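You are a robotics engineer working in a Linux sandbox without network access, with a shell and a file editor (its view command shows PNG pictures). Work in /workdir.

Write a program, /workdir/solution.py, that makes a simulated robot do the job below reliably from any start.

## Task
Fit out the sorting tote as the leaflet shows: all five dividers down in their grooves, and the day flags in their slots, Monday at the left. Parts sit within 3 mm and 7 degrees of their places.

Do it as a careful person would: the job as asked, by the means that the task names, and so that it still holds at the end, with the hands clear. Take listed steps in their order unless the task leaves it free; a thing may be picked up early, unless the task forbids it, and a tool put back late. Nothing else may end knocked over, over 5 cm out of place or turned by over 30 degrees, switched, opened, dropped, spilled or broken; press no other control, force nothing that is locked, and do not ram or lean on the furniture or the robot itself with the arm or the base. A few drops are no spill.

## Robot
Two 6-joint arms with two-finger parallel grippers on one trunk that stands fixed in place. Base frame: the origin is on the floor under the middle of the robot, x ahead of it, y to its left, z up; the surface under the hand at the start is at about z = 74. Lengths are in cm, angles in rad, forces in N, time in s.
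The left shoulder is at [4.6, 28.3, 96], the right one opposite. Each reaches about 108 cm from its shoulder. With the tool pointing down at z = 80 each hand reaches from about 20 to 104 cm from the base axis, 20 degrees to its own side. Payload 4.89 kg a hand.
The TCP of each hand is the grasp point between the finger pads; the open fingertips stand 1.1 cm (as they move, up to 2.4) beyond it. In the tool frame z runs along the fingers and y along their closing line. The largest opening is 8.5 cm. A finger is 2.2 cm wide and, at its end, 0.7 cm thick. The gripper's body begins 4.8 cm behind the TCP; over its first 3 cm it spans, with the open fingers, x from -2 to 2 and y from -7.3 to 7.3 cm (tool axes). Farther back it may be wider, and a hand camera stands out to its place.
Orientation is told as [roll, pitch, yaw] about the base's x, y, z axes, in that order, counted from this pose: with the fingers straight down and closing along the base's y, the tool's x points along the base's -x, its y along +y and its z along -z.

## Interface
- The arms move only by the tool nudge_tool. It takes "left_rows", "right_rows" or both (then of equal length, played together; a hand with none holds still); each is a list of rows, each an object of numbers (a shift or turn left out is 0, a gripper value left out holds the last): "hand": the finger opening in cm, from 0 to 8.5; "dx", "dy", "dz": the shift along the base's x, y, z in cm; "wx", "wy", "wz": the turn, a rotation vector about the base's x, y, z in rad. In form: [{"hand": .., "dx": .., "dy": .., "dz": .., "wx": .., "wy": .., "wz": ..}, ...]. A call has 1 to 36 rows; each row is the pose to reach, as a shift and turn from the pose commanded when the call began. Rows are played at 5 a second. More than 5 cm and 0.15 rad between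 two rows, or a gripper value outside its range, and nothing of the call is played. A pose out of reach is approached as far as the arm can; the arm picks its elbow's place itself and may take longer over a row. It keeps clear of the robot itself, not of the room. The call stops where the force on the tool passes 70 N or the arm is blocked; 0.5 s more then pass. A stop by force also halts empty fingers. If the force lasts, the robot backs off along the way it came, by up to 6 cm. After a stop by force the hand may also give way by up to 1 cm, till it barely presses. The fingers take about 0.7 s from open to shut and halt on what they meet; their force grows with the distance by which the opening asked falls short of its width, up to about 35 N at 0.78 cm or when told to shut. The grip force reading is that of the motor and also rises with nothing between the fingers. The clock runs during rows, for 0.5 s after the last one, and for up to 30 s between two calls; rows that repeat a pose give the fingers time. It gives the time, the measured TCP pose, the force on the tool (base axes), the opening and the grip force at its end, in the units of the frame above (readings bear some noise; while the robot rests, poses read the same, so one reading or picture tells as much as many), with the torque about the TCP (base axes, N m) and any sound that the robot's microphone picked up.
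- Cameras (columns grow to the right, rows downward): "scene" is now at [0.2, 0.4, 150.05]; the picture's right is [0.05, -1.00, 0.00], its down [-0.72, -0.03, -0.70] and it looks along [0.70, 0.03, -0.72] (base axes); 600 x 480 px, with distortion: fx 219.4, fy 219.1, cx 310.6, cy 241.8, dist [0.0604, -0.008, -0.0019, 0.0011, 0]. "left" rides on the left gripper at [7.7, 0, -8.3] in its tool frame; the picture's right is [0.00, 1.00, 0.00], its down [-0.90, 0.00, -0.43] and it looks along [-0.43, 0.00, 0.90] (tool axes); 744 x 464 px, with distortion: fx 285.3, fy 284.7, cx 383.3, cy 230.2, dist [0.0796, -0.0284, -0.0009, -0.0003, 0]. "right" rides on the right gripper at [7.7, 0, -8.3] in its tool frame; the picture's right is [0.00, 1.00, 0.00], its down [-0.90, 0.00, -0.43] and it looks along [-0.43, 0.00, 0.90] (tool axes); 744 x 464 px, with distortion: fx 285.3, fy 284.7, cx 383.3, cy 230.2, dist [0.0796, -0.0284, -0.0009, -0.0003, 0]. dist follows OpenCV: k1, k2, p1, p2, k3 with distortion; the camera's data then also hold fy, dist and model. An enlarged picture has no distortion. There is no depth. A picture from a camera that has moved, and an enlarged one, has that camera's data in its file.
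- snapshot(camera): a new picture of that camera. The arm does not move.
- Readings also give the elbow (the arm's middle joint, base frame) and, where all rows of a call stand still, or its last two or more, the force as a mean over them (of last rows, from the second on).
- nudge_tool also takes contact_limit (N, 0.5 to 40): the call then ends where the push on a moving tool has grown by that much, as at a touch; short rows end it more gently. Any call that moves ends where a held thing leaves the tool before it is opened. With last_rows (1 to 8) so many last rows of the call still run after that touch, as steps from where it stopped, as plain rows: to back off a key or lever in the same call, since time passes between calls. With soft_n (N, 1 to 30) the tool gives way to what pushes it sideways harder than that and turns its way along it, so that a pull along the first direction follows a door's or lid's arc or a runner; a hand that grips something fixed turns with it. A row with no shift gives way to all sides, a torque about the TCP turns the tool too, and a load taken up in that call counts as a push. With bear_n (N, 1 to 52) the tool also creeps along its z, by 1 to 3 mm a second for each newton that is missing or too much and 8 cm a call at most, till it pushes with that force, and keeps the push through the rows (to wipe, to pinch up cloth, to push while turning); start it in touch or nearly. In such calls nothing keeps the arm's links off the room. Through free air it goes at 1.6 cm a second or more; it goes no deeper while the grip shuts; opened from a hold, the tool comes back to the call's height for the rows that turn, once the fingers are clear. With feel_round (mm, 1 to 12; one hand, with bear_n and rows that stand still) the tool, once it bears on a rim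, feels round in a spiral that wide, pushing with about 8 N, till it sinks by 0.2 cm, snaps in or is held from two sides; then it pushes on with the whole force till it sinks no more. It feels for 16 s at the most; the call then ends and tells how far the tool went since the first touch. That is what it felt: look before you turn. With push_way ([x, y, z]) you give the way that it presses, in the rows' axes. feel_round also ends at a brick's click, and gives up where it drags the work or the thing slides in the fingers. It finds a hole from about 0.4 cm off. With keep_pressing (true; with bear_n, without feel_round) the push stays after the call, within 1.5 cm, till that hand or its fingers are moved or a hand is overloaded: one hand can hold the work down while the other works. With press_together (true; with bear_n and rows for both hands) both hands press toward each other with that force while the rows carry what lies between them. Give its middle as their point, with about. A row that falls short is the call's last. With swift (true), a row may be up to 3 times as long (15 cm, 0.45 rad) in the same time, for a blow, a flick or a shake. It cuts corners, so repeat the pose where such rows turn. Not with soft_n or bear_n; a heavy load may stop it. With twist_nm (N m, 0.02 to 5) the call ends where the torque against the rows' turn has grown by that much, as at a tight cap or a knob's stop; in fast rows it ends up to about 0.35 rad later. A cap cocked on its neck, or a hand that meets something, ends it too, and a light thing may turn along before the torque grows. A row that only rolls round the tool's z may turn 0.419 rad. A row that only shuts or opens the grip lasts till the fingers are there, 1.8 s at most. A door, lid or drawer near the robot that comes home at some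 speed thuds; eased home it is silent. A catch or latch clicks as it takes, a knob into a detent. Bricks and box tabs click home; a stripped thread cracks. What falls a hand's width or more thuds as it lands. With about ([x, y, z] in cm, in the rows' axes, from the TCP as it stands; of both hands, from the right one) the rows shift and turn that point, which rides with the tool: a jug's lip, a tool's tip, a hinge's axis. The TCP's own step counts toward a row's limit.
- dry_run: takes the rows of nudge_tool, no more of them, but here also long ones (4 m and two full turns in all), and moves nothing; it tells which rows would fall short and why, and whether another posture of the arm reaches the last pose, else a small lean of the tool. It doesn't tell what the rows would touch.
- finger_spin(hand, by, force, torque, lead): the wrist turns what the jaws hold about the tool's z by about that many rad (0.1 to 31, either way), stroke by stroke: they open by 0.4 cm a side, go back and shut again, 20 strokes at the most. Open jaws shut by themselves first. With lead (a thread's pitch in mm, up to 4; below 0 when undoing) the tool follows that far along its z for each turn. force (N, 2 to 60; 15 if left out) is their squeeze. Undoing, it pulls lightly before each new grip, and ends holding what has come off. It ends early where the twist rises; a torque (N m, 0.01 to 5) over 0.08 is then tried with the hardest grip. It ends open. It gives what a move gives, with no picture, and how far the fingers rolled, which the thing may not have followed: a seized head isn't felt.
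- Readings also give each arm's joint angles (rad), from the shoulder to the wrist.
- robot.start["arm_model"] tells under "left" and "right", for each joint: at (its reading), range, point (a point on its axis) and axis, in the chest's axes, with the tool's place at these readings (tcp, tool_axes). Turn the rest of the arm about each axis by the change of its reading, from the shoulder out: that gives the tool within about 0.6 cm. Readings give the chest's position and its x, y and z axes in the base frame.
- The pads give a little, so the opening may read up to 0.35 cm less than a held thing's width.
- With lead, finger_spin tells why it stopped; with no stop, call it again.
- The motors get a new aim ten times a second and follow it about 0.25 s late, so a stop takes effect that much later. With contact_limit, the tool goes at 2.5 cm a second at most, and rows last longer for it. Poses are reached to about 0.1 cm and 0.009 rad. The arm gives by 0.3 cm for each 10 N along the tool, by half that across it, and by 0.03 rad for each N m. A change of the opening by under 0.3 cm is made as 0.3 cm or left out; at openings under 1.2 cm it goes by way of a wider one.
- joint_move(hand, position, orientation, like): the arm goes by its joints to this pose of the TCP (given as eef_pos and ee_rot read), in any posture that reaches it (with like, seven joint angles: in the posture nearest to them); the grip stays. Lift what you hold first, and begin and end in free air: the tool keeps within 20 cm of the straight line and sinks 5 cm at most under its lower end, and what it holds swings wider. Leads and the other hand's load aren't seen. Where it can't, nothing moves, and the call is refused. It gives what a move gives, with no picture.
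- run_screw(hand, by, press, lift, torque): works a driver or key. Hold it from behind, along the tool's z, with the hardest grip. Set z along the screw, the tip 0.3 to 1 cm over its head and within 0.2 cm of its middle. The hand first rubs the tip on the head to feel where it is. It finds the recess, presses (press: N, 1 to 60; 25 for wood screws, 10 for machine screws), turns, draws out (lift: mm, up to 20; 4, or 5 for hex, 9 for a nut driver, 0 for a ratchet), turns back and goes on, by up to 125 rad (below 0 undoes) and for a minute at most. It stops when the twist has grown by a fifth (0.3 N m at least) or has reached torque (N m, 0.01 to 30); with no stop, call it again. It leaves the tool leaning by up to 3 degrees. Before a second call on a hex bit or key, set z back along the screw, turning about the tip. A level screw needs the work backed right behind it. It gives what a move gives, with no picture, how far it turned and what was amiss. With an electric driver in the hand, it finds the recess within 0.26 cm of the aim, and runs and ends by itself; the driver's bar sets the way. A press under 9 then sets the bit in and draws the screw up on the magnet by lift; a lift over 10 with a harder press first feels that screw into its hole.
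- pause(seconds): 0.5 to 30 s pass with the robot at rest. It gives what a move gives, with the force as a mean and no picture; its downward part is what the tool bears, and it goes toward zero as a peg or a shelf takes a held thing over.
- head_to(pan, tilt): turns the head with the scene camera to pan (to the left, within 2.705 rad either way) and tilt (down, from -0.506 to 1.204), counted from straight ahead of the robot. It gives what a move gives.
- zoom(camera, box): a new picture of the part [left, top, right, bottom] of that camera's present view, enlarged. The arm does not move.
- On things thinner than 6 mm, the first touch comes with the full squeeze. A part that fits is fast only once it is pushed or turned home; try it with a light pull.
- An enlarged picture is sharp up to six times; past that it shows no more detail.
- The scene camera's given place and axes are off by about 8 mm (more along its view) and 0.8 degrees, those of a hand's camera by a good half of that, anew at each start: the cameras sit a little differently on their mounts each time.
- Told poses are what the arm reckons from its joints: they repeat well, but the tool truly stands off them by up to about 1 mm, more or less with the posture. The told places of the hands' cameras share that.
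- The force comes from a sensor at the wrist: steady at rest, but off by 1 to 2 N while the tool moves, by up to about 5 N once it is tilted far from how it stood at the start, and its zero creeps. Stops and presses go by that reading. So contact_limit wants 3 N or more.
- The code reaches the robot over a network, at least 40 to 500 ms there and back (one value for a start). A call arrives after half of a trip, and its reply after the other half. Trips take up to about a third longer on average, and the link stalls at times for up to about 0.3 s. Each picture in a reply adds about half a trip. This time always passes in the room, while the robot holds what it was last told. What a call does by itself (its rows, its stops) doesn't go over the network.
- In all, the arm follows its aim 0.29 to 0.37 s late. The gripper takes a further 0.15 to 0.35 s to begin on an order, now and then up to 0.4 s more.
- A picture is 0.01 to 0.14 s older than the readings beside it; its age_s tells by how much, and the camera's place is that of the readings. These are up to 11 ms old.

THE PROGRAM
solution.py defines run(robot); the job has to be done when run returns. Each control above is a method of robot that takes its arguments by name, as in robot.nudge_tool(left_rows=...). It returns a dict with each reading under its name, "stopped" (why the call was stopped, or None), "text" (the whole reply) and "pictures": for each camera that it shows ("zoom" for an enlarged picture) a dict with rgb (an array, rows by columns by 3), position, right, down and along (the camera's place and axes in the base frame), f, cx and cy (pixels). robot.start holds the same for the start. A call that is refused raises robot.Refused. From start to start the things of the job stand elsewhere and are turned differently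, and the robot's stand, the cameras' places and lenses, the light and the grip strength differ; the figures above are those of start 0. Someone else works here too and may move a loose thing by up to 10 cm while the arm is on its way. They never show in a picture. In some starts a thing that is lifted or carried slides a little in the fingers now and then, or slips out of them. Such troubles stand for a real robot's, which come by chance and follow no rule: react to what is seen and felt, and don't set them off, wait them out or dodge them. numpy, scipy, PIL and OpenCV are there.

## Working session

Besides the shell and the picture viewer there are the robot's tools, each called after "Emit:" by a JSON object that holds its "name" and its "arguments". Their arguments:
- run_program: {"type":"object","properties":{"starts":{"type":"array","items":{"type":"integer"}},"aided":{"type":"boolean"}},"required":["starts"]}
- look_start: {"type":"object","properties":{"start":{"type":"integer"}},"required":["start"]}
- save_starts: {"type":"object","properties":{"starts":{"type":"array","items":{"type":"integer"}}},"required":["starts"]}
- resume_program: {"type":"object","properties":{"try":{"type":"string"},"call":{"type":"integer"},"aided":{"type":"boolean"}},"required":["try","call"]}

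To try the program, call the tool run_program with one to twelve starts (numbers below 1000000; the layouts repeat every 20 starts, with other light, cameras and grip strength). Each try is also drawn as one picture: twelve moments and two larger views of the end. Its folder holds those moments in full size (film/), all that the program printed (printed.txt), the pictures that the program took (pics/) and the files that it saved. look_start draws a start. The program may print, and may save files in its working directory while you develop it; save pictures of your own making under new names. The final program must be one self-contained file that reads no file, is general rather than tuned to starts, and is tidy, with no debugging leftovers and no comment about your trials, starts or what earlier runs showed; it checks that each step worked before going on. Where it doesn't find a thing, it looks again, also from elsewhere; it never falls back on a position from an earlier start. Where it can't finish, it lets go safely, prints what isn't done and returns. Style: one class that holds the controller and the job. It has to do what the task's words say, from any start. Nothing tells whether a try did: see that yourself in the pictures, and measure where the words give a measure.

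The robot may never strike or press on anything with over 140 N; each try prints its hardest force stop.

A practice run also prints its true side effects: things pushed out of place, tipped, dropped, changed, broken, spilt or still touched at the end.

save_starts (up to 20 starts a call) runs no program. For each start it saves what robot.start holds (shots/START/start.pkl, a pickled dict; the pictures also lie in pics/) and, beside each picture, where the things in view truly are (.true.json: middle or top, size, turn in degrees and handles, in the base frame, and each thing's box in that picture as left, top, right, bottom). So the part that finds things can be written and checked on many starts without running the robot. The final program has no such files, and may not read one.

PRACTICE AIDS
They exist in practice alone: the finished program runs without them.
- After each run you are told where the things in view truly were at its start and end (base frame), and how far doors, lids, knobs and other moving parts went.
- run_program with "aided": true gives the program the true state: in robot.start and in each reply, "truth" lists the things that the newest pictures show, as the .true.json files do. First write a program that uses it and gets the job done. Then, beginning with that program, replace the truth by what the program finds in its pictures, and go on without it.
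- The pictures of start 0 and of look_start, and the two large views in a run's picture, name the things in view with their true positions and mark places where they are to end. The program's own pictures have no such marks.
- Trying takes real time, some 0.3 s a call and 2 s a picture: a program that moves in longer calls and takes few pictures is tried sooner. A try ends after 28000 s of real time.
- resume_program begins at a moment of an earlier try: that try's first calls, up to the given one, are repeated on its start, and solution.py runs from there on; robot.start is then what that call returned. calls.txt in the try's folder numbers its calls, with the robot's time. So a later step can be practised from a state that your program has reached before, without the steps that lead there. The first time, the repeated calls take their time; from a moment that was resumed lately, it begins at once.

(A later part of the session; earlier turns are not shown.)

```bash
cd /workdir; cat head.py; cat ctl.py
```

```text
"""Fits out the sorting tote: the long divider, the four short ones, then the day flags."""
import itertools

import cv2
import numpy as np
from numpy.linalg import inv, norm
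from scipy.ndimage import gaussian_filter1d
from scipy.spatial.transform import Rotation

# Lengths are in cm. A hand's frame has its fingers along -z, closing along y, and its camera
# toward -x. A part's frame has x along it, y through it and its origin in the middle of its foot.
# The tote's frame has x toward the flag rail, y to the left and its origin under its middle.
TABLE = 74.0
RIM, FLOOR, BAY = 5.0, 0.4, 6.19
GROOVE_X, SLOT_X, FLAG_FOOT = -0.8, 7.2, 3.6
BOXES = {
    "tote": [(-8.2, -7.8, -15.875, 15.875, 0, RIM), (6.2, 8.2, -15.875, 15.875, 0, RIM),
             (-7.8, 6.2, -15.875, -15.475, 0, RIM), (-7.8, 6.2, 15.475, 15.875, 0, RIM),
             (-7.8, 6.2, -15.475, 15.475, 0, FLOOR)],
    "long": [(-15.44, 15.44, -0.2, 0.2, 0, 3)] + [
        (max(k * BAY - 2.86, -15.44) - (k == -2) * 0.2, min(k * BAY + 2.86, 15.44) + (k == 2) * 0.2,
         -0.2, 0.2, 3, 6) for k in range(-2, 3)],
    "short": [(-6.965, 6.965, -0.2, 0.2, 3, 6), (-6.965, -0.235, -0.2, 0.2, 0, 3),
              (0.235, 6.965, -0.2, 0.2, 0, 3)],
    "flag": [(-1.9, 1.9, -0.4, 0.4, 1.4, 4.2), (-0.8, 0.8, -0.2, 0.2, 0, 1.4)],
}
# The stand at each hand, in the frame of its parts: the tray, taken a little low, and two rails.
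STANDS = {"left": [(-6, 6, -9.5, 9.5, 0, 0.5), (-6, -3, -9.5, 9.5, 0, 2.4), (3, 6, -9.5, 9.5, 0, 2.4)],
          "right": [(-9, 9, -5, 5, 0, 0.5), (-9, 9, -5, -3, 0, 2.3), (-9, 9, 3, 5, 0, 2.3)]}
# How far a part in its stand may be off a first guess, along and about its axes.
IN_STAND = (2, 1, 0.05, 0.003, 0.003, 0.3)
HEIGHT = {"long": 6.0, "short": 6.0, "flag": 4.2}
ROUNDING = {"tote": 0.04, "long": 0.0, "short": 0.0, "flag": 0.1}
# Where the TCP holds a part, and how high over its seat a part waits while it is measured.
HOLD = {"long": (0, 0, 5.8), "short": (-2.1, 0, 5.8), "flag": (0, 0, 4.6)}
HOVER = {"long": 6.0, "short": 6.8, "flag": 3.0}
# The most that lies between the pads when a part is taken by its faces.
FACES = 0.8
# What a search looks for: heights of the foot and of a level cut, the cut's size, its clear border.
TOPS = {"tote": (TABLE, TABLE + 4.2, 16.4, 31.75, 5.0), "long": (TABLE + 0.8, TABLE + 6.8, 30.9, 0.4, 0.4),
        "short": (TABLE + 0.8, TABLE + 6.8, 13.9, 0.4, 0.4), "flag": (TABLE + 0.9, TABLE + 3.9, 3.8, 1.0, 0.8)}
SIDE = {"left": 1, "right": -1}
OTHER = {"left": "right", "right": "left"}
ABOUT_FACE = np.diag([-1.0, -1.0, 1.0, 1.0])
DAYS = ("red", "orange", "yellow", "green", "purple")
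HUE = {"blue": (220, 22), "red": (357, 14), "orange": (25, 12), "yellow": (52, 12),
       "green": (140, 35), "purple": (270, 22)}
WOOD_TINT = np.exp([0.11, 0.0, -0.15])


def frame(position=(0, 0, 0), turn=(0, 0, 0)):
    """A 4 x 4 pose from a position and a rotation vector."""
    pose = np.eye(4)
    pose[:3, :3] = Rotation.from_rotvec(turn).as_matrix()
    pose[:3, 3] = position
    return pose


def upright(x, y, z, yaw=0.0):
    return frame((x, y, z), (0, 0, yaw))


def turn_of(pose):
    return Rotation.from_matrix(pose[:3, :3]).as_rotvec()


def moved_to(pose, x, y, z):
    return frame((x, y, z), turn_of(pose))


def apart(one, other):
    return norm(one[:3, 3] - other[:3, 3])


def yaw_of(pose):
    return np.arctan2(pose[1, 0], pose[0, 0])


def between(start, goal, share):
    """The pose that lies a share of the way from one pose to another."""
    pose = frame(turn=share * turn_of(goal @ inv(start))) @ start
    pose[:3, 3] = start[:3, 3] + share * (goal[:3, 3] - start[:3, 3])
    return pose


def apply(pose, points):
    return np.asarray(points, float) @ pose[:3, :3].T + pose[:3, 3]


def ramp(value, low, high):
    return np.clip((value - low) / (high - low), 0, 1)


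def project(view, points):
    """Pixels of points given in the camera's frame; far outside for what it cannot see."""
    depth = np.maximum(points[..., 2], 1e-3)
    x, y = points[..., 0] / depth, points[..., 1] / depth
    r2 = x * x + y * y
    k1, k2, p1, p2, k3 = view.get("dist", np.zeros(5))
    gain = 1 + r2 * (k1 + r2 * (k2 + r2 * k3))
    u = view["f"] * (x * gain + 2 * p1 * x * y + p2 * (r2 + 2 * x * x)) + view["cx"]
    v = view.get("fy", view["f"]) * (y * gain + p1 * (r2 + 2 * y * y) + 2 * p2 * x * y) + view["cy"]
    return np.where((r2 < 2.8)[..., None], np.stack([u, v], -1), -1e4)


def sample(image, pixels, method=cv2.INTER_LINEAR):
    pixels = pixels.astype(np.float32)
    return cv2.remap(image, pixels[..., 0], pixels[..., 1], method, borderMode=cv2.BORDER_REPLICATE)


def in_picture(view, pixels, margin=0):
    rows, columns = view["rgb"].shape[:2]
    return ((pixels >= margin) & (pixels <= np.array([columns, rows]) - 1 - margin)).all(-1)


def ray_hits(boxes, eye, points, beyond):
    """Which rays from the eye meet a box before `beyond` times the way to their point."""
    boxes = np.asarray(boxes, float)
    way = (points - eye)[:, None]
    way = np.where(abs(way) < 1e-9, 1e-9, way)
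    low, high = (boxes[:, ::2] - eye) / way, (boxes[:, 1::2] - eye) / way
    enter, leave = np.minimum(low, high).max(-1), np.maximum(low, high).min(-1)
    return ((enter < leave) & (leave > 0) & (enter < beyond)).any(1)


def convex_edges(boxes, step):
    """Points on the outer edges of a set of boxes, each with the normals of its two faces."""
    boxes, axes, found = np.asarray(boxes, float), np.eye(3), []
    for box, along, (first, second) in itertools.product(
            boxes, range(3), itertools.product((0, 1), repeat=2)):
        i, j = (along + 1) % 3, (along + 2) % 3
        length = box[2 * along + 1] - box[2 * along]
        count = max(int(length / step), 5)
        points = axes[i] * box[2 * i + first] + axes[j] * box[2 * j + second] + np.outer(
            box[2 * along] + length * (np.arange(count) + 0.5) / count, axes[along])
        one, two = axes[i] * (2 * first - 1), axes[j] * (2 * second - 1)
        for offset in (one - two, two - one, one + two):
            probe = (points + 0.01 * offset)[:, None]
            points = points[~((probe > boxes[:, ::2]) & (probe < boxes[:, 1::2])).all(-1).any(1)]
        found += [(point, one, two) for point in points]
    return np.array(found).transpose(1, 0, 2)


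def corners(kind, pose):
    return apply(pose, [corner for box in BOXES[kind]
                        for corner in itertools.product(box[:2], box[2:4], box[4:])])


def fingertip(gap):
    """How far the fingertips stand beyond the TCP."""
    return 1.1 + 1.3 * np.sqrt(max(1 - (gap / 8.55) ** 2, 0))


def hand_boxes(gap):
    """Boxes round the fingers, the body and, last, the camera and the wrist of a hand, in its frame."""
    inner, tip = gap / 2, -fingertip(gap)
    half = [(-1.2, 1.2, inner - 0.02, inner + 0.75, tip - 0.05, tip + 4),
            (-0.85, 0.85, inner + 0.6, inner + 1.4, tip + 0.4, tip + 4.2),
            (-2.05, 2.05, 0.3, inner + 1.8, tip + 3.7, 8), (-1.45, 1.45, inner, inner + 3.2, tip + 3.9, 8),
            (-1.45, 1.45, 0, 7.3, tip + 6.5, 9)]
    return half + [(a, b, -d, -c, e, f) for a, b, c, d, e, f in half] + [
        (-3.9, 3.9, -4.2, 4.2, 7.8, 30), (3.5, 6.2, -2.6, 2.6, 7.8, 12),
        (-9.7, -3.5, -1.5, 1.5, 6.3, 12), (-8, 8, -8, 8, 24, 36)]


def likeness(rgb, colour):
    """From 0 to 1: how well white-balanced pixels, with the table's level at 1, show a colour."""
    rgb = np.maximum(rgb, 0).astype(np.float32) + np.float32(0.02)
    if colour == "grey":
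        red, blue = np.log(rgb[..., 0] / rgb[..., 1]), np.log(rgb[..., 2] / rgb[..., 1])
        return (ramp(blue - red, -0.22, -0.08) * ramp(blue - red, 0.7, 0.35)
                * ramp(abs(blue + red), 0.5, 0.25) * ramp(rgb[..., 1], 0.25, 0.5))
    hue, saturation, value = np.moveaxis(cv2.cvtColor(rgb, cv2.COLOR_RGB2HSV), -1, 0)
    middle, width = HUE[colour]
    match = ramp(abs((hue - middle + 180) % 360 - 180), 1.3 * width, 0.6 * width)
    if colour == "blue":
        return match * ramp(saturation, 0.15, 0.45) * ramp(value, 0.1, 0.22)
    if colour == "orange":
        return match * ramp(saturation, 0.45, 0.68) * ramp(value, 0.45, 0.8)
    return match * ramp(saturation, 0.35, 0.6) * ramp(value, 0.15, 0.35)


EDGES = {kind: convex_edges(boxes, {"tote": 0.4, "flag": 0.1}.get(kind, 0.15))
         for kind, boxes in BOXES.items()}



class ToteFitter:
    """Drives the two arms and their cameras, and fits the parts into the tote."""

    def __init__(self, robot):
        self.robot, self.state = robot, robot.start
        pictures = robot.start["pictures"]
        self.aim = {hand: self.pose(hand) for hand in SIDE}
        self.opening = {hand: self.gap(hand) for hand in SIDE}
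        # Where each hand can set its load down, and where a part was last in or at a hand.
        self.spot, self.trail = {}, None
        self.mount = {hand: inv(self.pose(hand)) @ self.told(pictures[hand]) for hand in SIDE}
        self.mount["scene"] = np.eye(4)
        self.give = {camera: (0.03, 0.001) for camera in SIDE} | {"scene": (1.0, 0.02)}
        self.white = {camera: white_of(picture["rgb"]) for camera, picture in pictures.items()}
        self.tote = self.leaflet = self.free = None
        self.stock = {hand: [] for hand in SIDE}
        self.parts = [self.part("long divider", "long", "grey", GROOVE_X, 0, FLOOR, np.pi / 2)]
        self.parts += [self.part(f"short divider {k + 1}", "short", "grey", GROOVE_X, (k - 1.5) * BAY, FLOOR, 0)
                       for k in range(4)]
        self.parts += [self.part(f"{colour} flag", "flag", colour, SLOT_X, (2 - k) * BAY, FLAG_FOOT, np.pi / 2)
                       for k, colour in enumerate(DAYS)]

    @staticmethod
    def part(name, kind, colour, *place):
        return {"name": name, "kind": kind, "colour": colour, "place": upright(*place), "done": False,
                "hand": "right" if kind == "flag" else "left", "home": None, "lost": None, "tried": []}

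    # Motion

    def pose(self, hand):
        turn = Rotation.from_euler("xyz", self.state[hand + "_ee_rot"]).as_rotvec()
        return frame(self.state[hand + "_eef_pos"], turn)

    def gap(self, hand):
        return self.state[hand + "_finger_gap"]

    def holds(self, hand):
        return self.opening[hand] == 0 and self.gap(hand) > 0.15

    def nearer(self, place):
        return "left" if place[1] > self.tote[1, 3] else "right"

    def way(self, hand, goal):
        start = self.aim[hand]
        return np.r_[goal[:3, 3] - start[:3, 3], turn_of(goal @ inv(start))]

    @staticmethod
    def row(way, **fingers):
        return dict(zip(("dx", "dy", "dz", "wx", "wy", "wz"), map(float, way)), **fingers)

    def move(self, hand, goal, opening=None, speed=12.0, limit=None, bear=None):
        """Takes a hand straight to a pose, gently if a push is limited; False if it did not get there."""
        way, laden = self.way(hand, goal), self.holds(hand)
        count = int(max(norm(way[:3]) / (0.2 * speed), norm(way[3:]) / min(0.095, 0.02 * speed))) + 1
        shares = np.arange(count + 1) / count
        shares = np.r_[shares if limit else shares * shares * (3 - 2 * shares), 1]
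        options = {"contact_limit": limit} if limit else {"bear_n": bear} if bear else {}
        fingers = {} if opening is None else {"hand": opening}
        self.opening[hand] = fingers.get("hand", self.opening[hand])
        for first in range(0, count + 1, 36):
            rows = [self.row(share * way, **fingers) for share in shares[first + 1:first + 37] - shares[first]]
            self.state = self.robot.nudge_tool(**{hand + "_rows": rows}, **options)
            if self.state["stopped"]:
                break
        if laden:
            self.trail = self.pose(hand)[:2, 3]
        off = inv(goal) @ self.pose(hand)
        there = not self.state["stopped"] and norm(off[:3, 3]) < 0.5 and norm(turn_of(off)) < 0.06
        # Readings scatter round the commanded pose, so they correct its estimate only in part.
        self.aim[hand] = between(goal, self.pose(hand), 1.0 if bear or not there else 0.0 if limit else 0.3)
        return there

    def shift(self, hand, x, y, z, **options):
        return self.move(hand, upright(x, y, z) @ self.aim[hand], **options)

    def back_off(self, hand, length, **options):
        return self.move(hand, self.aim[hand] @ upright(0, 0, length), **options)

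    def rise(self, hand, height, **options):
        return self.aim[hand][2, 3] > height - 0.5 or self.shift(
            hand, 0, 0, height - self.aim[hand][2, 3], **options)

    def grip(self, hand, opening):
        self.opening[hand] = opening
        self.state = self.robot.nudge_tool(**{hand + "_rows": [{"hand": opening}]})

    def park(self, hand):
        rest = upright(48, 46 * SIDE[hand], TABLE + 26)
        if norm(self.way(hand, rest)) > 0.5:
            self.rise(hand, TABLE + 16)
            self.move(hand, rest)

    def route(self, start, goal):
        """Stops on a way that turns the hand in the free space before the tote, and ends from above."""
        x, _, z = self.free
        lifted, above = (moved_to(pose, *pose[:2, 3], max(pose[2, 3], TABLE + 20)) for pose in (start, goal))
        return [lifted, moved_to(start, x, start[1, 3], z), upright(x, (start[1, 3] + goal[1, 3]) / 2, z),
                moved_to(goal, x, goal[1, 3], z), above, goal]

    def travel(self, hand, goal):
        return all(self.move(hand, stop, speed=8) for stop in self.route(self.aim[hand], goal))

    def reaches(self, hand, poses):
        if any(norm(turn_of(pose)) > 2.6 for pose in poses):
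            return False
        rows = [self.row(self.way(hand, pose)) for pose in poses]
        return "fall short" not in self.robot.dry_run(**{hand + "_rows": rows})["text"]

    # Sight

    @staticmethod
    def told(picture):
        axes = np.c_[picture["right"], picture["down"], picture["along"]]
        return frame(picture["position"], Rotation.from_matrix(axes).as_rotvec())

    def look(self, camera, points=None):
        """A new view from a camera, enlarged round some points if they are given."""
        whole = self.robot.start["pictures"][camera]
        pose = (self.pose(camera) if camera in SIDE else self.told(whole)) @ self.mount[camera]
        if points is None:
            picture = self.robot.snapshot(camera=camera)["pictures"][camera]
        else:
            size = np.array(whole["rgb"].shape[1::-1])
            pixels = np.clip(project(whole, apply(inv(pose), points)), 0, size)
            low, high = pixels.min(0), pixels.max(0)
            half = size * np.clip(((high - low + 16) / size).max(), 1 / 6, 1) / 2
            middle = np.clip((low + high) / 2, half, size - half)
            box = [int(round(v)) for v in (*(middle - half), *(middle + half))]
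            picture = self.robot.zoom(camera=camera, box=box)["pictures"]["zoom"]
        if camera not in SIDE:
            pose = self.told(picture) @ self.mount[camera]
        return dict(picture, rgb=picture["rgb"] / self.white[camera], pose=pose, camera=camera, judge=True,
< truncated lines 320-475 >
...reach)
        if tote["share"] < 0.6 or tote["seen"] < 25:
            return False
        self.tote = tote["pose"]
        return True

    def seated(self, hand, parts):
        """Looks which of some parts sit in their places."""
        self.rise(hand, TABLE + 16)
        self.move(hand, self.tote @ upright(-4, 0, 22), 8.5)
        things = [body(part["kind"], part["colour"], self.seat(part), (0.1, 0.1, 0.3, 0.01, 0.02, 0.01))
                  for part in parts]
        seen = self.measure(hand, things, 0.4)
        offs = [inv(self.seat(part)) @ thing["pose"] for part, thing in zip(parts, things)]
        return [seen and thing["share"] > 0.3 and norm(off[:3, 3]) < 0.5 and norm(turn_of(off)) < 0.08
                for thing, off in zip(things, offs)]

    # Taking a part

    def take(self, hand, part, pose, hold, width=FACES):
        """Closes in on a part and grips it; by its edges, as deep as what lies under it allows."""
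        goal, opening = pose @ hold, opening_for(width)
        self.trail = goal[:2, 3]
        if not self.move(hand, goal @ upright(0, 0, 3.5), opening):
            return False
        if not self.move(hand, goal @ upright(0, 0, -0.8 * (width > FACES)), speed=2.5, limit=6):
            if (inv(goal) @ self.pose(hand))[2, 3] > 1:
                self.back_off(hand, 4)
                return False
            self.back_off(hand, fingertip(width) - fingertip(opening))
        self.grip(hand, 0.0)
        if not -0.65 < self.gap(hand) - width < 0.4:
            self.grip(hand, opening)
            self.back_off(hand, 4)
            return False
        # The pads centre and align the part across their faces.
        off = inv(self.pose(hand)) @ goal
        part["held"] = frame((off[0, 3], 0, off[2, 3]), (0, turn_of(off)[1], 0)) @ inv(hold)
        self.spot[hand] = self.aim[hand]
        return True

    def fetch(self, hand, part, pose):
        """Takes a part in its stand, after a close look at it."""
        hold = frame(HOLD[part["kind"]])
        self.move(hand, pose @ hold @ upright(3, 0, 7), opening_for(FACES))
        thing = body(part["kind"], part["colour"], pose, (0.5, 0.5, 0.05, 0.003, 0.003, 0.05))
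        self.fit([self.look(hand)], [thing], 0.6)
        if not (thing["share"] > 0.5 and self.take(hand, part, thing["pose"], hold)):
            return False
        part["home"] = thing["pose"]
        min(self.stock[hand], key=lambda old: apart(old["pose"], pose))["taken"] = True
        return True

    def choices(self, part, pose, around):
        """Hands and grasps that have room at a loose part, the most promising first."""
        found = []
        for facing, (hold, width, cost) in itertools.product((pose, pose @ ABOUT_FACE), grasps(part["kind"])):
            goal = facing @ hold
            tried = any(apart(old, goal) < 1 and norm(turn_of(inv(old) @ goal)) < 0.3 for old in part["tried"])
            space = goal[2, 2] > 0.5 and not tried and room(goal, swept(width), around)
            if space > 0.1:
                cost += np.arccos(min(goal[2, 2], 1)) + 0.25 * abs(turn_of(goal)[2]) - min(space, 1)
                found += [(cost + (hand != self.nearer(goal[:, 3])), hand, facing, hold, width) for hand in SIDE]
        return [choice[1:] for choice in sorted(found, key=lambda choice: choice[0])]

    def drag(self, part, pose, around):
        """Slides a part that leaves the fingers no room into the open, bearing on its top."""
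        hand = self.nearer(pose[:, 3])
        for touch, end in slides(part["kind"], pose, around, self.tote[:2, 3]):
            if self.reaches(hand, [touch, end]):
                self.grip(hand, 0.0)
                if self.travel(hand, touch @ upright(0, 0, 3)) and not self.move(
                        hand, touch @ upright(0, 0, -1.5), speed=2, limit=4):
                    self.move(hand, moved_to(end, *end[:2, 3], self.aim[hand][2, 3]), speed=2.5, bear=7)
                self.back_off(hand, 5, speed=4)
                self.trail = self.aim[hand][:2, 3]
                return

    def meeting(self, giver, kind, hold, width):
        """Where the other hand can take a part over in the usual way: the two hands' poses there."""
        shifts = (0, -0.9, 0.9) if kind == "flag" else (0,)
        takes = [(facing, upright(x, 0, 0) @ frame(HOLD[kind])) for x in shifts for facing in (np.eye(4), ABOUT_FACE)]
        takes = [(facing, usual) for facing, usual in takes
                 if clearance(hold, swept(width), facing @ usual, swept(FACES)) > 0.3][:2]
        if not takes:
            return None
        # The hands form a V, each leaning to its own side.
        across, up = hold[:3, 2] - (0, 0, 1), hold[:3, 2] + (1e-3, 0, 1)
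        turn = Rotation.align_vectors([(0, SIDE[giver], 0), (0, 0, 1)], [across / norm(across), up / norm(up)])[0]
        for yaw, pitch in itertools.product((0, 0.6, -0.6), (0, -0.6, -1.3)):
            pose = upright(*self.free, yaw) @ frame(turn=(0, pitch, 0)) @ frame(turn=turn.as_rotvec()) @ frame(-hold[:3, 3])
            if self.reaches(giver, [upright(*self.free), pose @ hold, pose @ hold @ upright(0, 0, 10)]):
                for facing, usual in takes:
                    goal = pose @ facing @ usual
                    if self.reaches(OTHER[giver], [goal @ upright(3, 0, 10), goal]):
                        return pose @ hold, facing, usual
        return None

    def hand_over(self, giver, part, width, place, facing, hold):
        """Passes a part to the other hand, which takes it in the usual way."""
        taker = OTHER[giver]
        if not self.travel(giver, place):
            return False
        pose = self.pose(giver) @ part["held"] @ facing
        if not self.move(taker, pose @ hold @ upright(3, 0, 10), opening_for(FACES)):
            return False
        points = corners(part["kind"], pose)
        thing = body(part["kind"], part["colour"], pose, (0.3, 0.3, 0.3, 0.1, 0.1, 0.1))
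        self.fit([self.look(taker), self.look(giver), self.look("scene", points)], [thing], 0.8)
        if not (self.holds(giver) and self.take(taker, part, thing["pose"] if thing["share"] > 0.4 else pose, hold)):
            self.back_off(taker, 6)
            self.park(taker)
            return False
        self.spot[taker] = upright(*self.spot[giver][:2, 3], TABLE + hold[2, 3], np.pi / 2)
        self.grip(giver, opening_for(width))
        self.back_off(giver, 10, speed=4)
        self.park(giver)
        return True

    def recover(self, part, pose):
        """Picks up a loose part, however it lies; returns the hand that ends with the usual hold."""
        around = [*self.obstacles(), self.leaflet, (frame(), [(0, 200, -200, 200, 0, TABLE - 0.3)])]
        for hand, facing, hold, width in self.choices(part, pose, around)[:60]:
            goal, usual = facing @ hold, np.allclose(hold, frame(HOLD[part["kind"]]))
            ready = goal @ upright(0, 0, 8)
            meeting = self.reaches(hand, [*self.route(self.aim[hand], ready), goal]) and (
                usual or self.meeting(hand, part["kind"], hold, width))
            if not meeting:
                continue
            if not (self.travel(hand, ready) and self.take(hand, part, facing, hold, width)):
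                part["tried"].append(goal)
            elif self.shift(hand, 0, 0, 7, speed=2.5, limit=15):
                return hand if usual else self.hand_over(hand, part, width, *meeting) and OTHER[hand]
            return None
        self.drag(part, pose, around)
        return None

    def put_down(self, hand):
        """Sets what a hand holds down where it was taken, and lets go."""
        if self.holds(hand):
            spot = self.spot[hand]
            if norm(self.way(hand, spot)[:2]) > 1:
                self.travel(hand, upright(0, 0, 8) @ spot)
            self.move(hand, upright(0, 0, -0.5) @ spot, speed=2.5, limit=5)
            self.grip(hand, min(self.gap(hand) + 1.6, 8.5))
            self.back_off(hand, 5)

    # Fitting a part

    def put(self, hand, part, pose, speed, limit=None):
        """Moves a held part to a pose in the frame of its seat."""
        return self.move(hand, self.seat(part) @ pose @ inv(part["held"]), speed=speed, limit=limit)

    def height(self, hand, part):
        return (inv(self.seat(part)) @ self.pose(hand) @ part["held"])[2, 3]

    def carry(self, hand, part):
        """Lifts a part from its stand and brings it over its seat, along its own line of the tote."""
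        long, start = part["kind"] == "long", self.aim[hand] @ part["held"]
        over = self.seat(part) @ upright(0, 0, HOVER[part["kind"]] + 1.5 + long)
        aside = np.clip((inv(self.tote) @ start)[1, 3], -16, 30 if long else 16)
        entry = self.tote @ upright(0, aside - part["place"][1, 3], 0) @ inv(self.tote) @ over
        stops = [upright(0, 0, max(entry[2, 3] - start[2, 3], 0)) @ start]
        # The long divider turns its far end away from the leaflet; the others first come out before it.
        if not long and entry[0, 3] < start[0, 3]:
            stops.append(upright(entry[0, 3] - start[0, 3], 0, 0) @ stops[0])
        return all(self.move(hand, stop @ inv(part["held"]), speed=7) for stop in (*stops, entry, over))

    def bring(self, hand, part):
        """Brings a held part over its seat from anywhere, by the high way."""
        over = self.seat(part) @ upright(0, 0, HOVER[part["kind"]] + 2)
        return self.holds(hand) and self.travel(hand, over @ inv(part["held"]))

    def enter(self, hand, part):
        """Gets a divider's two ends into their grooves: one first, which then leads the other."""
        half, rim = TOPS[part["kind"]][2] / 2, RIM - FLOOR
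        steps = ((0.2, 0.6, 1.3, 2.0, 6), (0.2, -0.65, 1.3, 1.0, 5), (-0.05, -0.65, 1.3, 0.5, 10),
                 (-0.3, -0.65, 0.0, 0.3, 10), (-0.25, -1.6, 0.0, 1.0, 7))
        for along, up, slant, speed, limit in steps:
            pose = frame((along - half, 0, rim + up), (0, -slant / half / 2, 0)) @ upright(half, 0, 0)
            if not self.put(hand, part, pose, speed, limit) or (
                    slant == 0 and norm(self.state[hand + "_ft_torque"]) > 0.4):
                return False
        return True

    def insert(self, hand, part):
        """Measures how the part sits in the hand and where the tote is, and pushes the part home."""
        flag, hover = part["kind"] == "flag", HOVER[part["kind"]]
        give = (0.08, 0.05, 0.5, 0.005, 0.02, 0.005) if flag else (0.5, 0.08, 0.5, 0.005, 0.1, 0.005)
        for _ in range(6):
            self.put(hand, part, upright(0, 0, hover), 2.5, 6)
            if not self.holds(hand):
                return False
            thing = body(part["kind"], part["colour"], self.pose(hand) @ part["held"], give)
            if not self.measure(hand, [thing], 0.6):
                if self.travel(hand, upright(self.free[0], 30 * SIDE[hand], self.free[2])):
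                    self.find_tote([self.table_view()])
                if not self.bring(hand, part):
                    return False
                continue
            part["held"] = inv(self.pose(hand)) @ thing["pose"]
            if self.put(hand, part, upright(0, 0, 1.8), 2.0, 6) if flag else self.enter(hand, part):
                self.put(hand, part, upright(0 if flag else -0.25, 0, -0.6), 1.2, 12)
                if self.holds(hand) and self.height(hand, part) < 0.6:
                    return True
            if not self.holds(hand):
                return False
            self.shift(hand, 0, 0, hover - self.height(hand, part), speed=2.5)
        return False

    def press(self, hand, part):
        """Presses on a part's top with shut fingers; True if it is felt at the height of its seat."""
        top = self.seat(part) @ upright(HOLD[part["kind"]][0], 0, HEIGHT[part["kind"]] + fingertip(0))
        self.move(hand, top @ upright(0, 0, 4), speed=8)
        self.grip(hand, 0.0)
        touched = not (self.move(hand, top @ upright(0, 0, 1), speed=2.5, limit=6)
                       and self.move(hand, top @ upright(0, 0, -0.8), speed=1.2, limit=8))
        off = self.pose(hand)[2, 3] - top[2, 3]
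        self.shift(hand, 0, 0, 7)
        return touched and abs(off) < 0.25

    # The job

    def obtain(self, part):
        """Finds a part, takes it and brings it over its seat; returns the hand that holds it."""
        hand = part["hand"]
        stray = None if part["lost"] is None else self.find_stray(part, [part["lost"]])
        if stray is None:
            self.park(OTHER[hand])
            pose = self.search(hand, part)
            if pose is not None:
                return self.fetch(hand, part, pose) and (self.carry(hand, part) or self.bring(hand, part)) and hand
            part["home"] = None
            stray = self.find_stray(part, [self.tote[:2, 3] + (0, y * SIDE[hand]) for y in (24, 0, 44, -24)])
        hand = stray is not None and self.recover(part, stray)
        return hand and self.bring(hand, part) and hand

    def install(self, part):
        """Fits one part; where it slips away or does not go in, looks for it and tries again."""
        for _ in range(8):
            hand = self.obtain(part)
            if hand and self.insert(hand, part):
                self.grip(hand, 2.2)
                self.shift(hand, 0, 0, 4)
                if self.press(hand, part):
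                    return True
            for either in SIDE:
                self.put_down(either)
            part["lost"] = self.trail
            if hand and self.seated(hand, [part])[0] and self.press(hand, part):
                return True
        return False

    def fit_out(self):
        """Fits the parts in their order, looks the tote over, and redoes what is amiss."""
        for _ in range(2):
            for part in self.parts:
                part["done"] = part["done"] or self.install(part)
                if not part["done"]:
                    return
            self.park("left")
            for part in self.parts:
                part["done"] = False
            for part, seen in zip(self.parts, self.seated("right", self.parts)):
                part["done"] = seen or self.press("right", part)
                part["lost"] = self.seat(part)[:2, 3]
            if all(part["done"] for part in self.parts):
                return

    def work(self):
        try:
            for hand in SIDE:
                self.park(hand)
            if self.calibrate():
                self.fit_out()
            else:
                print("The tote was not found.")
        except self.robot.Refused as refusal:
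            print("The robot refused a call:", refusal)
        for hand in SIDE:
            self.put_down(hand)
            self.park(hand)
        missing = [part["name"] for part in self.parts if not part["done"]]
        print("Not done: " + ", ".join(missing) if missing else "The tote is fitted out.")


def run(robot):
    ToteFitter(robot).work()
```

```bash
cd /workdir; sed -n 130,295p ctl.py
```

```text
            box = [int(round(v)) for v in (*(middle - half), *(middle + half))]
            picture = self.robot.zoom(camera=camera, box=box)["pictures"]["zoom"]
        if camera not in SIDE:
            pose = self.told(picture) @ self.mount[camera]
        return dict(picture, rgb=picture["rgb"] / self.white[camera], pose=pose, camera=camera, judge=True,
                    station=(camera, self.state["clock"]), give=np.repeat(self.give[camera], 3),
                    hands=[(self.pose(hand), hand_boxes(self.gap(hand))[:-2]) for hand in SIDE])

    def seat(self, part):
        return self.tote @ part["place"]

    def fitted_parts(self):
        return [(self.seat(part), BOXES[part["kind"]]) for part in self.parts if part["done"]]

    def fit(self, views, things, reach, calibrate=False):
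        """Fits things to views; the hands' views judge the fit, as an arm may hide the scene."""
        if any(view["camera"] in SIDE for view in views):
            views = [view if view["camera"] in SIDE else dict(view, judge=False) for view in views]
        return fit_outlines(views, things, reach, self.fitted_parts(), calibrate)

    def tote_body(self, pose=None, give=1.0):
        return body("tote", "blue", self.tote if pose is None else pose, (give, give, 0.03, 0, 0, 0.06 * give))

    def find_tote(self, views, calibrate=False):
        """Looks for the tote all over the table; with calibrate, also corrects the views' camera."""
        found = []
        for pose, along in itertools.product(match_top(views, "tote", "blue", (62, 0), 45, 2), (0, -2, 2, -4, 4)):
            tote = self.tote_body(pose @ upright(along, 0, 0), 3.0)
            tote["mount"] = self.fit(views, [tote], 2.0, calibrate)
            tote["camera"] = views[0]["fitted"]
            if tote["share"] > (0.8 if calibrate else 0.6) and tote["seen"] > 50:
                found.append(tote)
                if tote["share"] > 0.95:
                    break
        if not found:
            return None
        tote = best_of(found)
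        self.tote = tote["pose"]
        self.mount[views[0]["camera"]] = self.mount[views[0]["camera"]] @ tote["mount"]
        return tote

    def table_view(self):
        return self.look("scene", list(itertools.product((45, 90), (-42, 42), [TABLE])))

    def calibrate_hand(self, hand):
        """Finds how a hand's camera truly sits, from five views of the tote."""
        views, side = [], SIDE[hand]
        for x, y, z, yaw, pitch in ((-3, 10, 19, 0, 0), (-3, 5, 17, -1.4, 0), (-8, 0, 16, 0, -0.35),
                                    (-3, -5, 17, 1.4, 0), (-3, -10, 19, 0, 0)):
            self.move(hand, self.tote @ upright(x, y * side, z, yaw * side) @ frame(turn=(0, pitch, 0)))
            views.append(self.look(hand))
        self.park(hand)
        return self.find_tote(views, calibrate=True)

    def calibrate(self):
        """Finds the tote and makes all three cameras agree on it."""
        for _ in range(4):
            right = self.find_tote([self.table_view()]) and self.calibrate_hand("right")
            if not right:
                continue
            view = self.look("scene", corners("tote", self.tote @ np.diag([1.3, 1.3, 2, 1])))
            scene, left = self.find_tote([view]), self.calibrate_hand("left")
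            if scene and left and norm(left["pose"][:3, 3] - right["pose"][:3, 3]) < 0.5:
                self.mount["scene"] = inv(view["pose"]) @ self.tote @ inv(scene["pose"]) @ scene["camera"]
                self.give["scene"] = (0.1, 0.001)
                behind = corners("tote", self.tote)[:, 0].max() + 1.2
                self.leaflet = frame((behind, self.tote[1, 3], TABLE), (0, 0.28, 0)), [(0, 5, -30, 30, 0, 30)]
                self.free = self.tote[:3, 3] + (-10, 0, 31)
                return True
        return False

    def standing(self, views, kind, colour, centre):
        """The parts of one kind and colour that stand upright in a stand, the clearest first."""
        found = []
        for pose in match_top(views, kind, colour, centre, 32, 5):
            if (abs(apply(inv(self.tote), pose[:3, 3])[:2]) < (9.5, 17)).all():
                continue
            pose = pose @ ABOUT_FACE if kind == "flag" and yaw_of(pose) < 0 else pose
            for along in (-BAY, 0, BAY) if kind == "long" else (0,):
                thing = body(kind, colour, pose @ upright(along, 0, 0), IN_STAND)
                self.fit(views, [thing], 1.0)
                if thing["share"] > 0.6 and thing["span"] > (0.95 if kind == "long" else 0.75):
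                    found.append(thing)
        return sorted(found, key=lambda thing: -thing["seen"] * thing["share"])

    def take_stock(self, hand, views, centre):
        """Notes where the parts that are still to be fitted stand in a hand's stand."""
        sorts = {(part["kind"], part["colour"]) for part in self.parts if part["hand"] == hand and not part["done"]}
        for sort in sorted(sorts, reverse=True):
            for thing in reversed(self.standing(views, *sort, centre)):
                self.stock[hand] = [old for old in self.stock[hand] if clearance(
                    old["pose"], BOXES[old["kind"]], thing["pose"], BOXES[thing["kind"]]) > 0.8] + [thing]

    def search(self, hand, part):
        """The pose of a part that stands ready, looked for from one vantage after another."""
        views = []
        self.rise(hand, TABLE + 16)
        for x, y in ((-4, 26), (-4, 36), (4, 30), (4, 44), (-10, 44), (0, 14), (-8, 4)):
            centre = self.tote[:2, 3] + (x, y * SIDE[hand])
            self.move(hand, upright(*centre, TABLE + 25), 8.5)
            views = views[-1:] + [self.look(hand)]
            found = len(views) > 1 and self.standing(views, part["kind"], part["colour"], centre)
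            if found:
                self.take_stock(hand, views, centre)
                clear = [thing for thing in found if thing["share"] > 0.85 * found[0]["share"]]
                nearest = min(clear, key=lambda thing: thing["pose"][1, 3])
                return (nearest if part["kind"] == "short" else found[0])["pose"]
        return None

    def obstacles(self):
        """Poses and boxes of the tote, the stands and the parts in them."""
        found = [(self.tote, BOXES["tote"]), *self.fitted_parts()]
        for hand, stock in self.stock.items():
            if stock:
                places = apply(inv(stock[0]["pose"]), [thing["pose"][:3, 3] for thing in stock])
                middle = stock[0]["pose"] @ frame((places.min(0) + places.max(0)) / 2)
                found.append((upright(*middle[:2, 3], TABLE, yaw_of(middle)), STANDS[hand]))
                found += [(thing["pose"], BOXES[thing["kind"]]) for thing in stock if "taken" not in thing]
        return found

    def survey(self, hand, centre, size):
        """Four views from a hand and one from the head of the table round a centre."""
        points = np.array(list(itertools.product((-size, size), (-size, size), (0, 6)))) + (*centre, TABLE)
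        views = []
        for offset in ((-10, -7), (-10, 7), (0, 7), (0, -7)):
            self.move(hand, upright(*(centre + offset), TABLE + 25), 8.5)
            views.append(self.look(hand, points if size < 12 else None))
        self.park(hand)
        return [*views, self.look("scene", points)]

    def find_stray(self, part, centres):
        """The pose of a part that lies loose near one of some places; None if it is back in its stand."""
        kind, colour = part["kind"], part["colour"]
        for hand in SIDE:
            self.park(hand)
        self.find_tote([self.table_view()])
        for centre in centres:
            hand, around = self.nearer(centre), self.obstacles()
            views = self.survey(hand, centre, 20)
            if part["home"] is not None:
                thing = body(kind, colour, part["home"], IN_STAND)
                fit_outlines(views, [thing], 1.0, around)
                if thing["share"] > 0.65 and thing["seen"] > 100:
                    return None
            thing = find_loose(views, kind, colour, centre, around)
            if thing and thing["share"] > 0.35:
                centre = middle_of(kind, thing["pose"])[:2]
                thing = find_loose(self.survey(hand, centre, TOPS[kind][2] / 2 + 4), kind, colour, centre, around)
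                if thing and thing["share"] > 0.55:
                    return settled(kind, thing["pose"])
        return None

    def measure(self, hand, things, reach):
        """Fits the tote and parts at it, seen by a hand and by the scene camera together."""
        points = np.concatenate([corners(thing["kind"], thing["pose"]) for thing in things])
        views = [self.look(hand), self.look("scene", np.r_[points, corners("tote", self.tote)])]
        if self.holds(hand):
            near = [(-min(TOPS[things[0]["kind"]][2] / 2, 8), 0, -6), (-5, 0, 0), (0, 0, 0)]
            views.append(self.look(hand, apply(self.pose(hand), near)))
        tote = self.tote_body()
        self.fit(views, [tote, *things], reach)
        if tote["share"] < 0.6 or tote["seen"] < 25:
            return False
        self.tote = tote["pose"]
        return True
```

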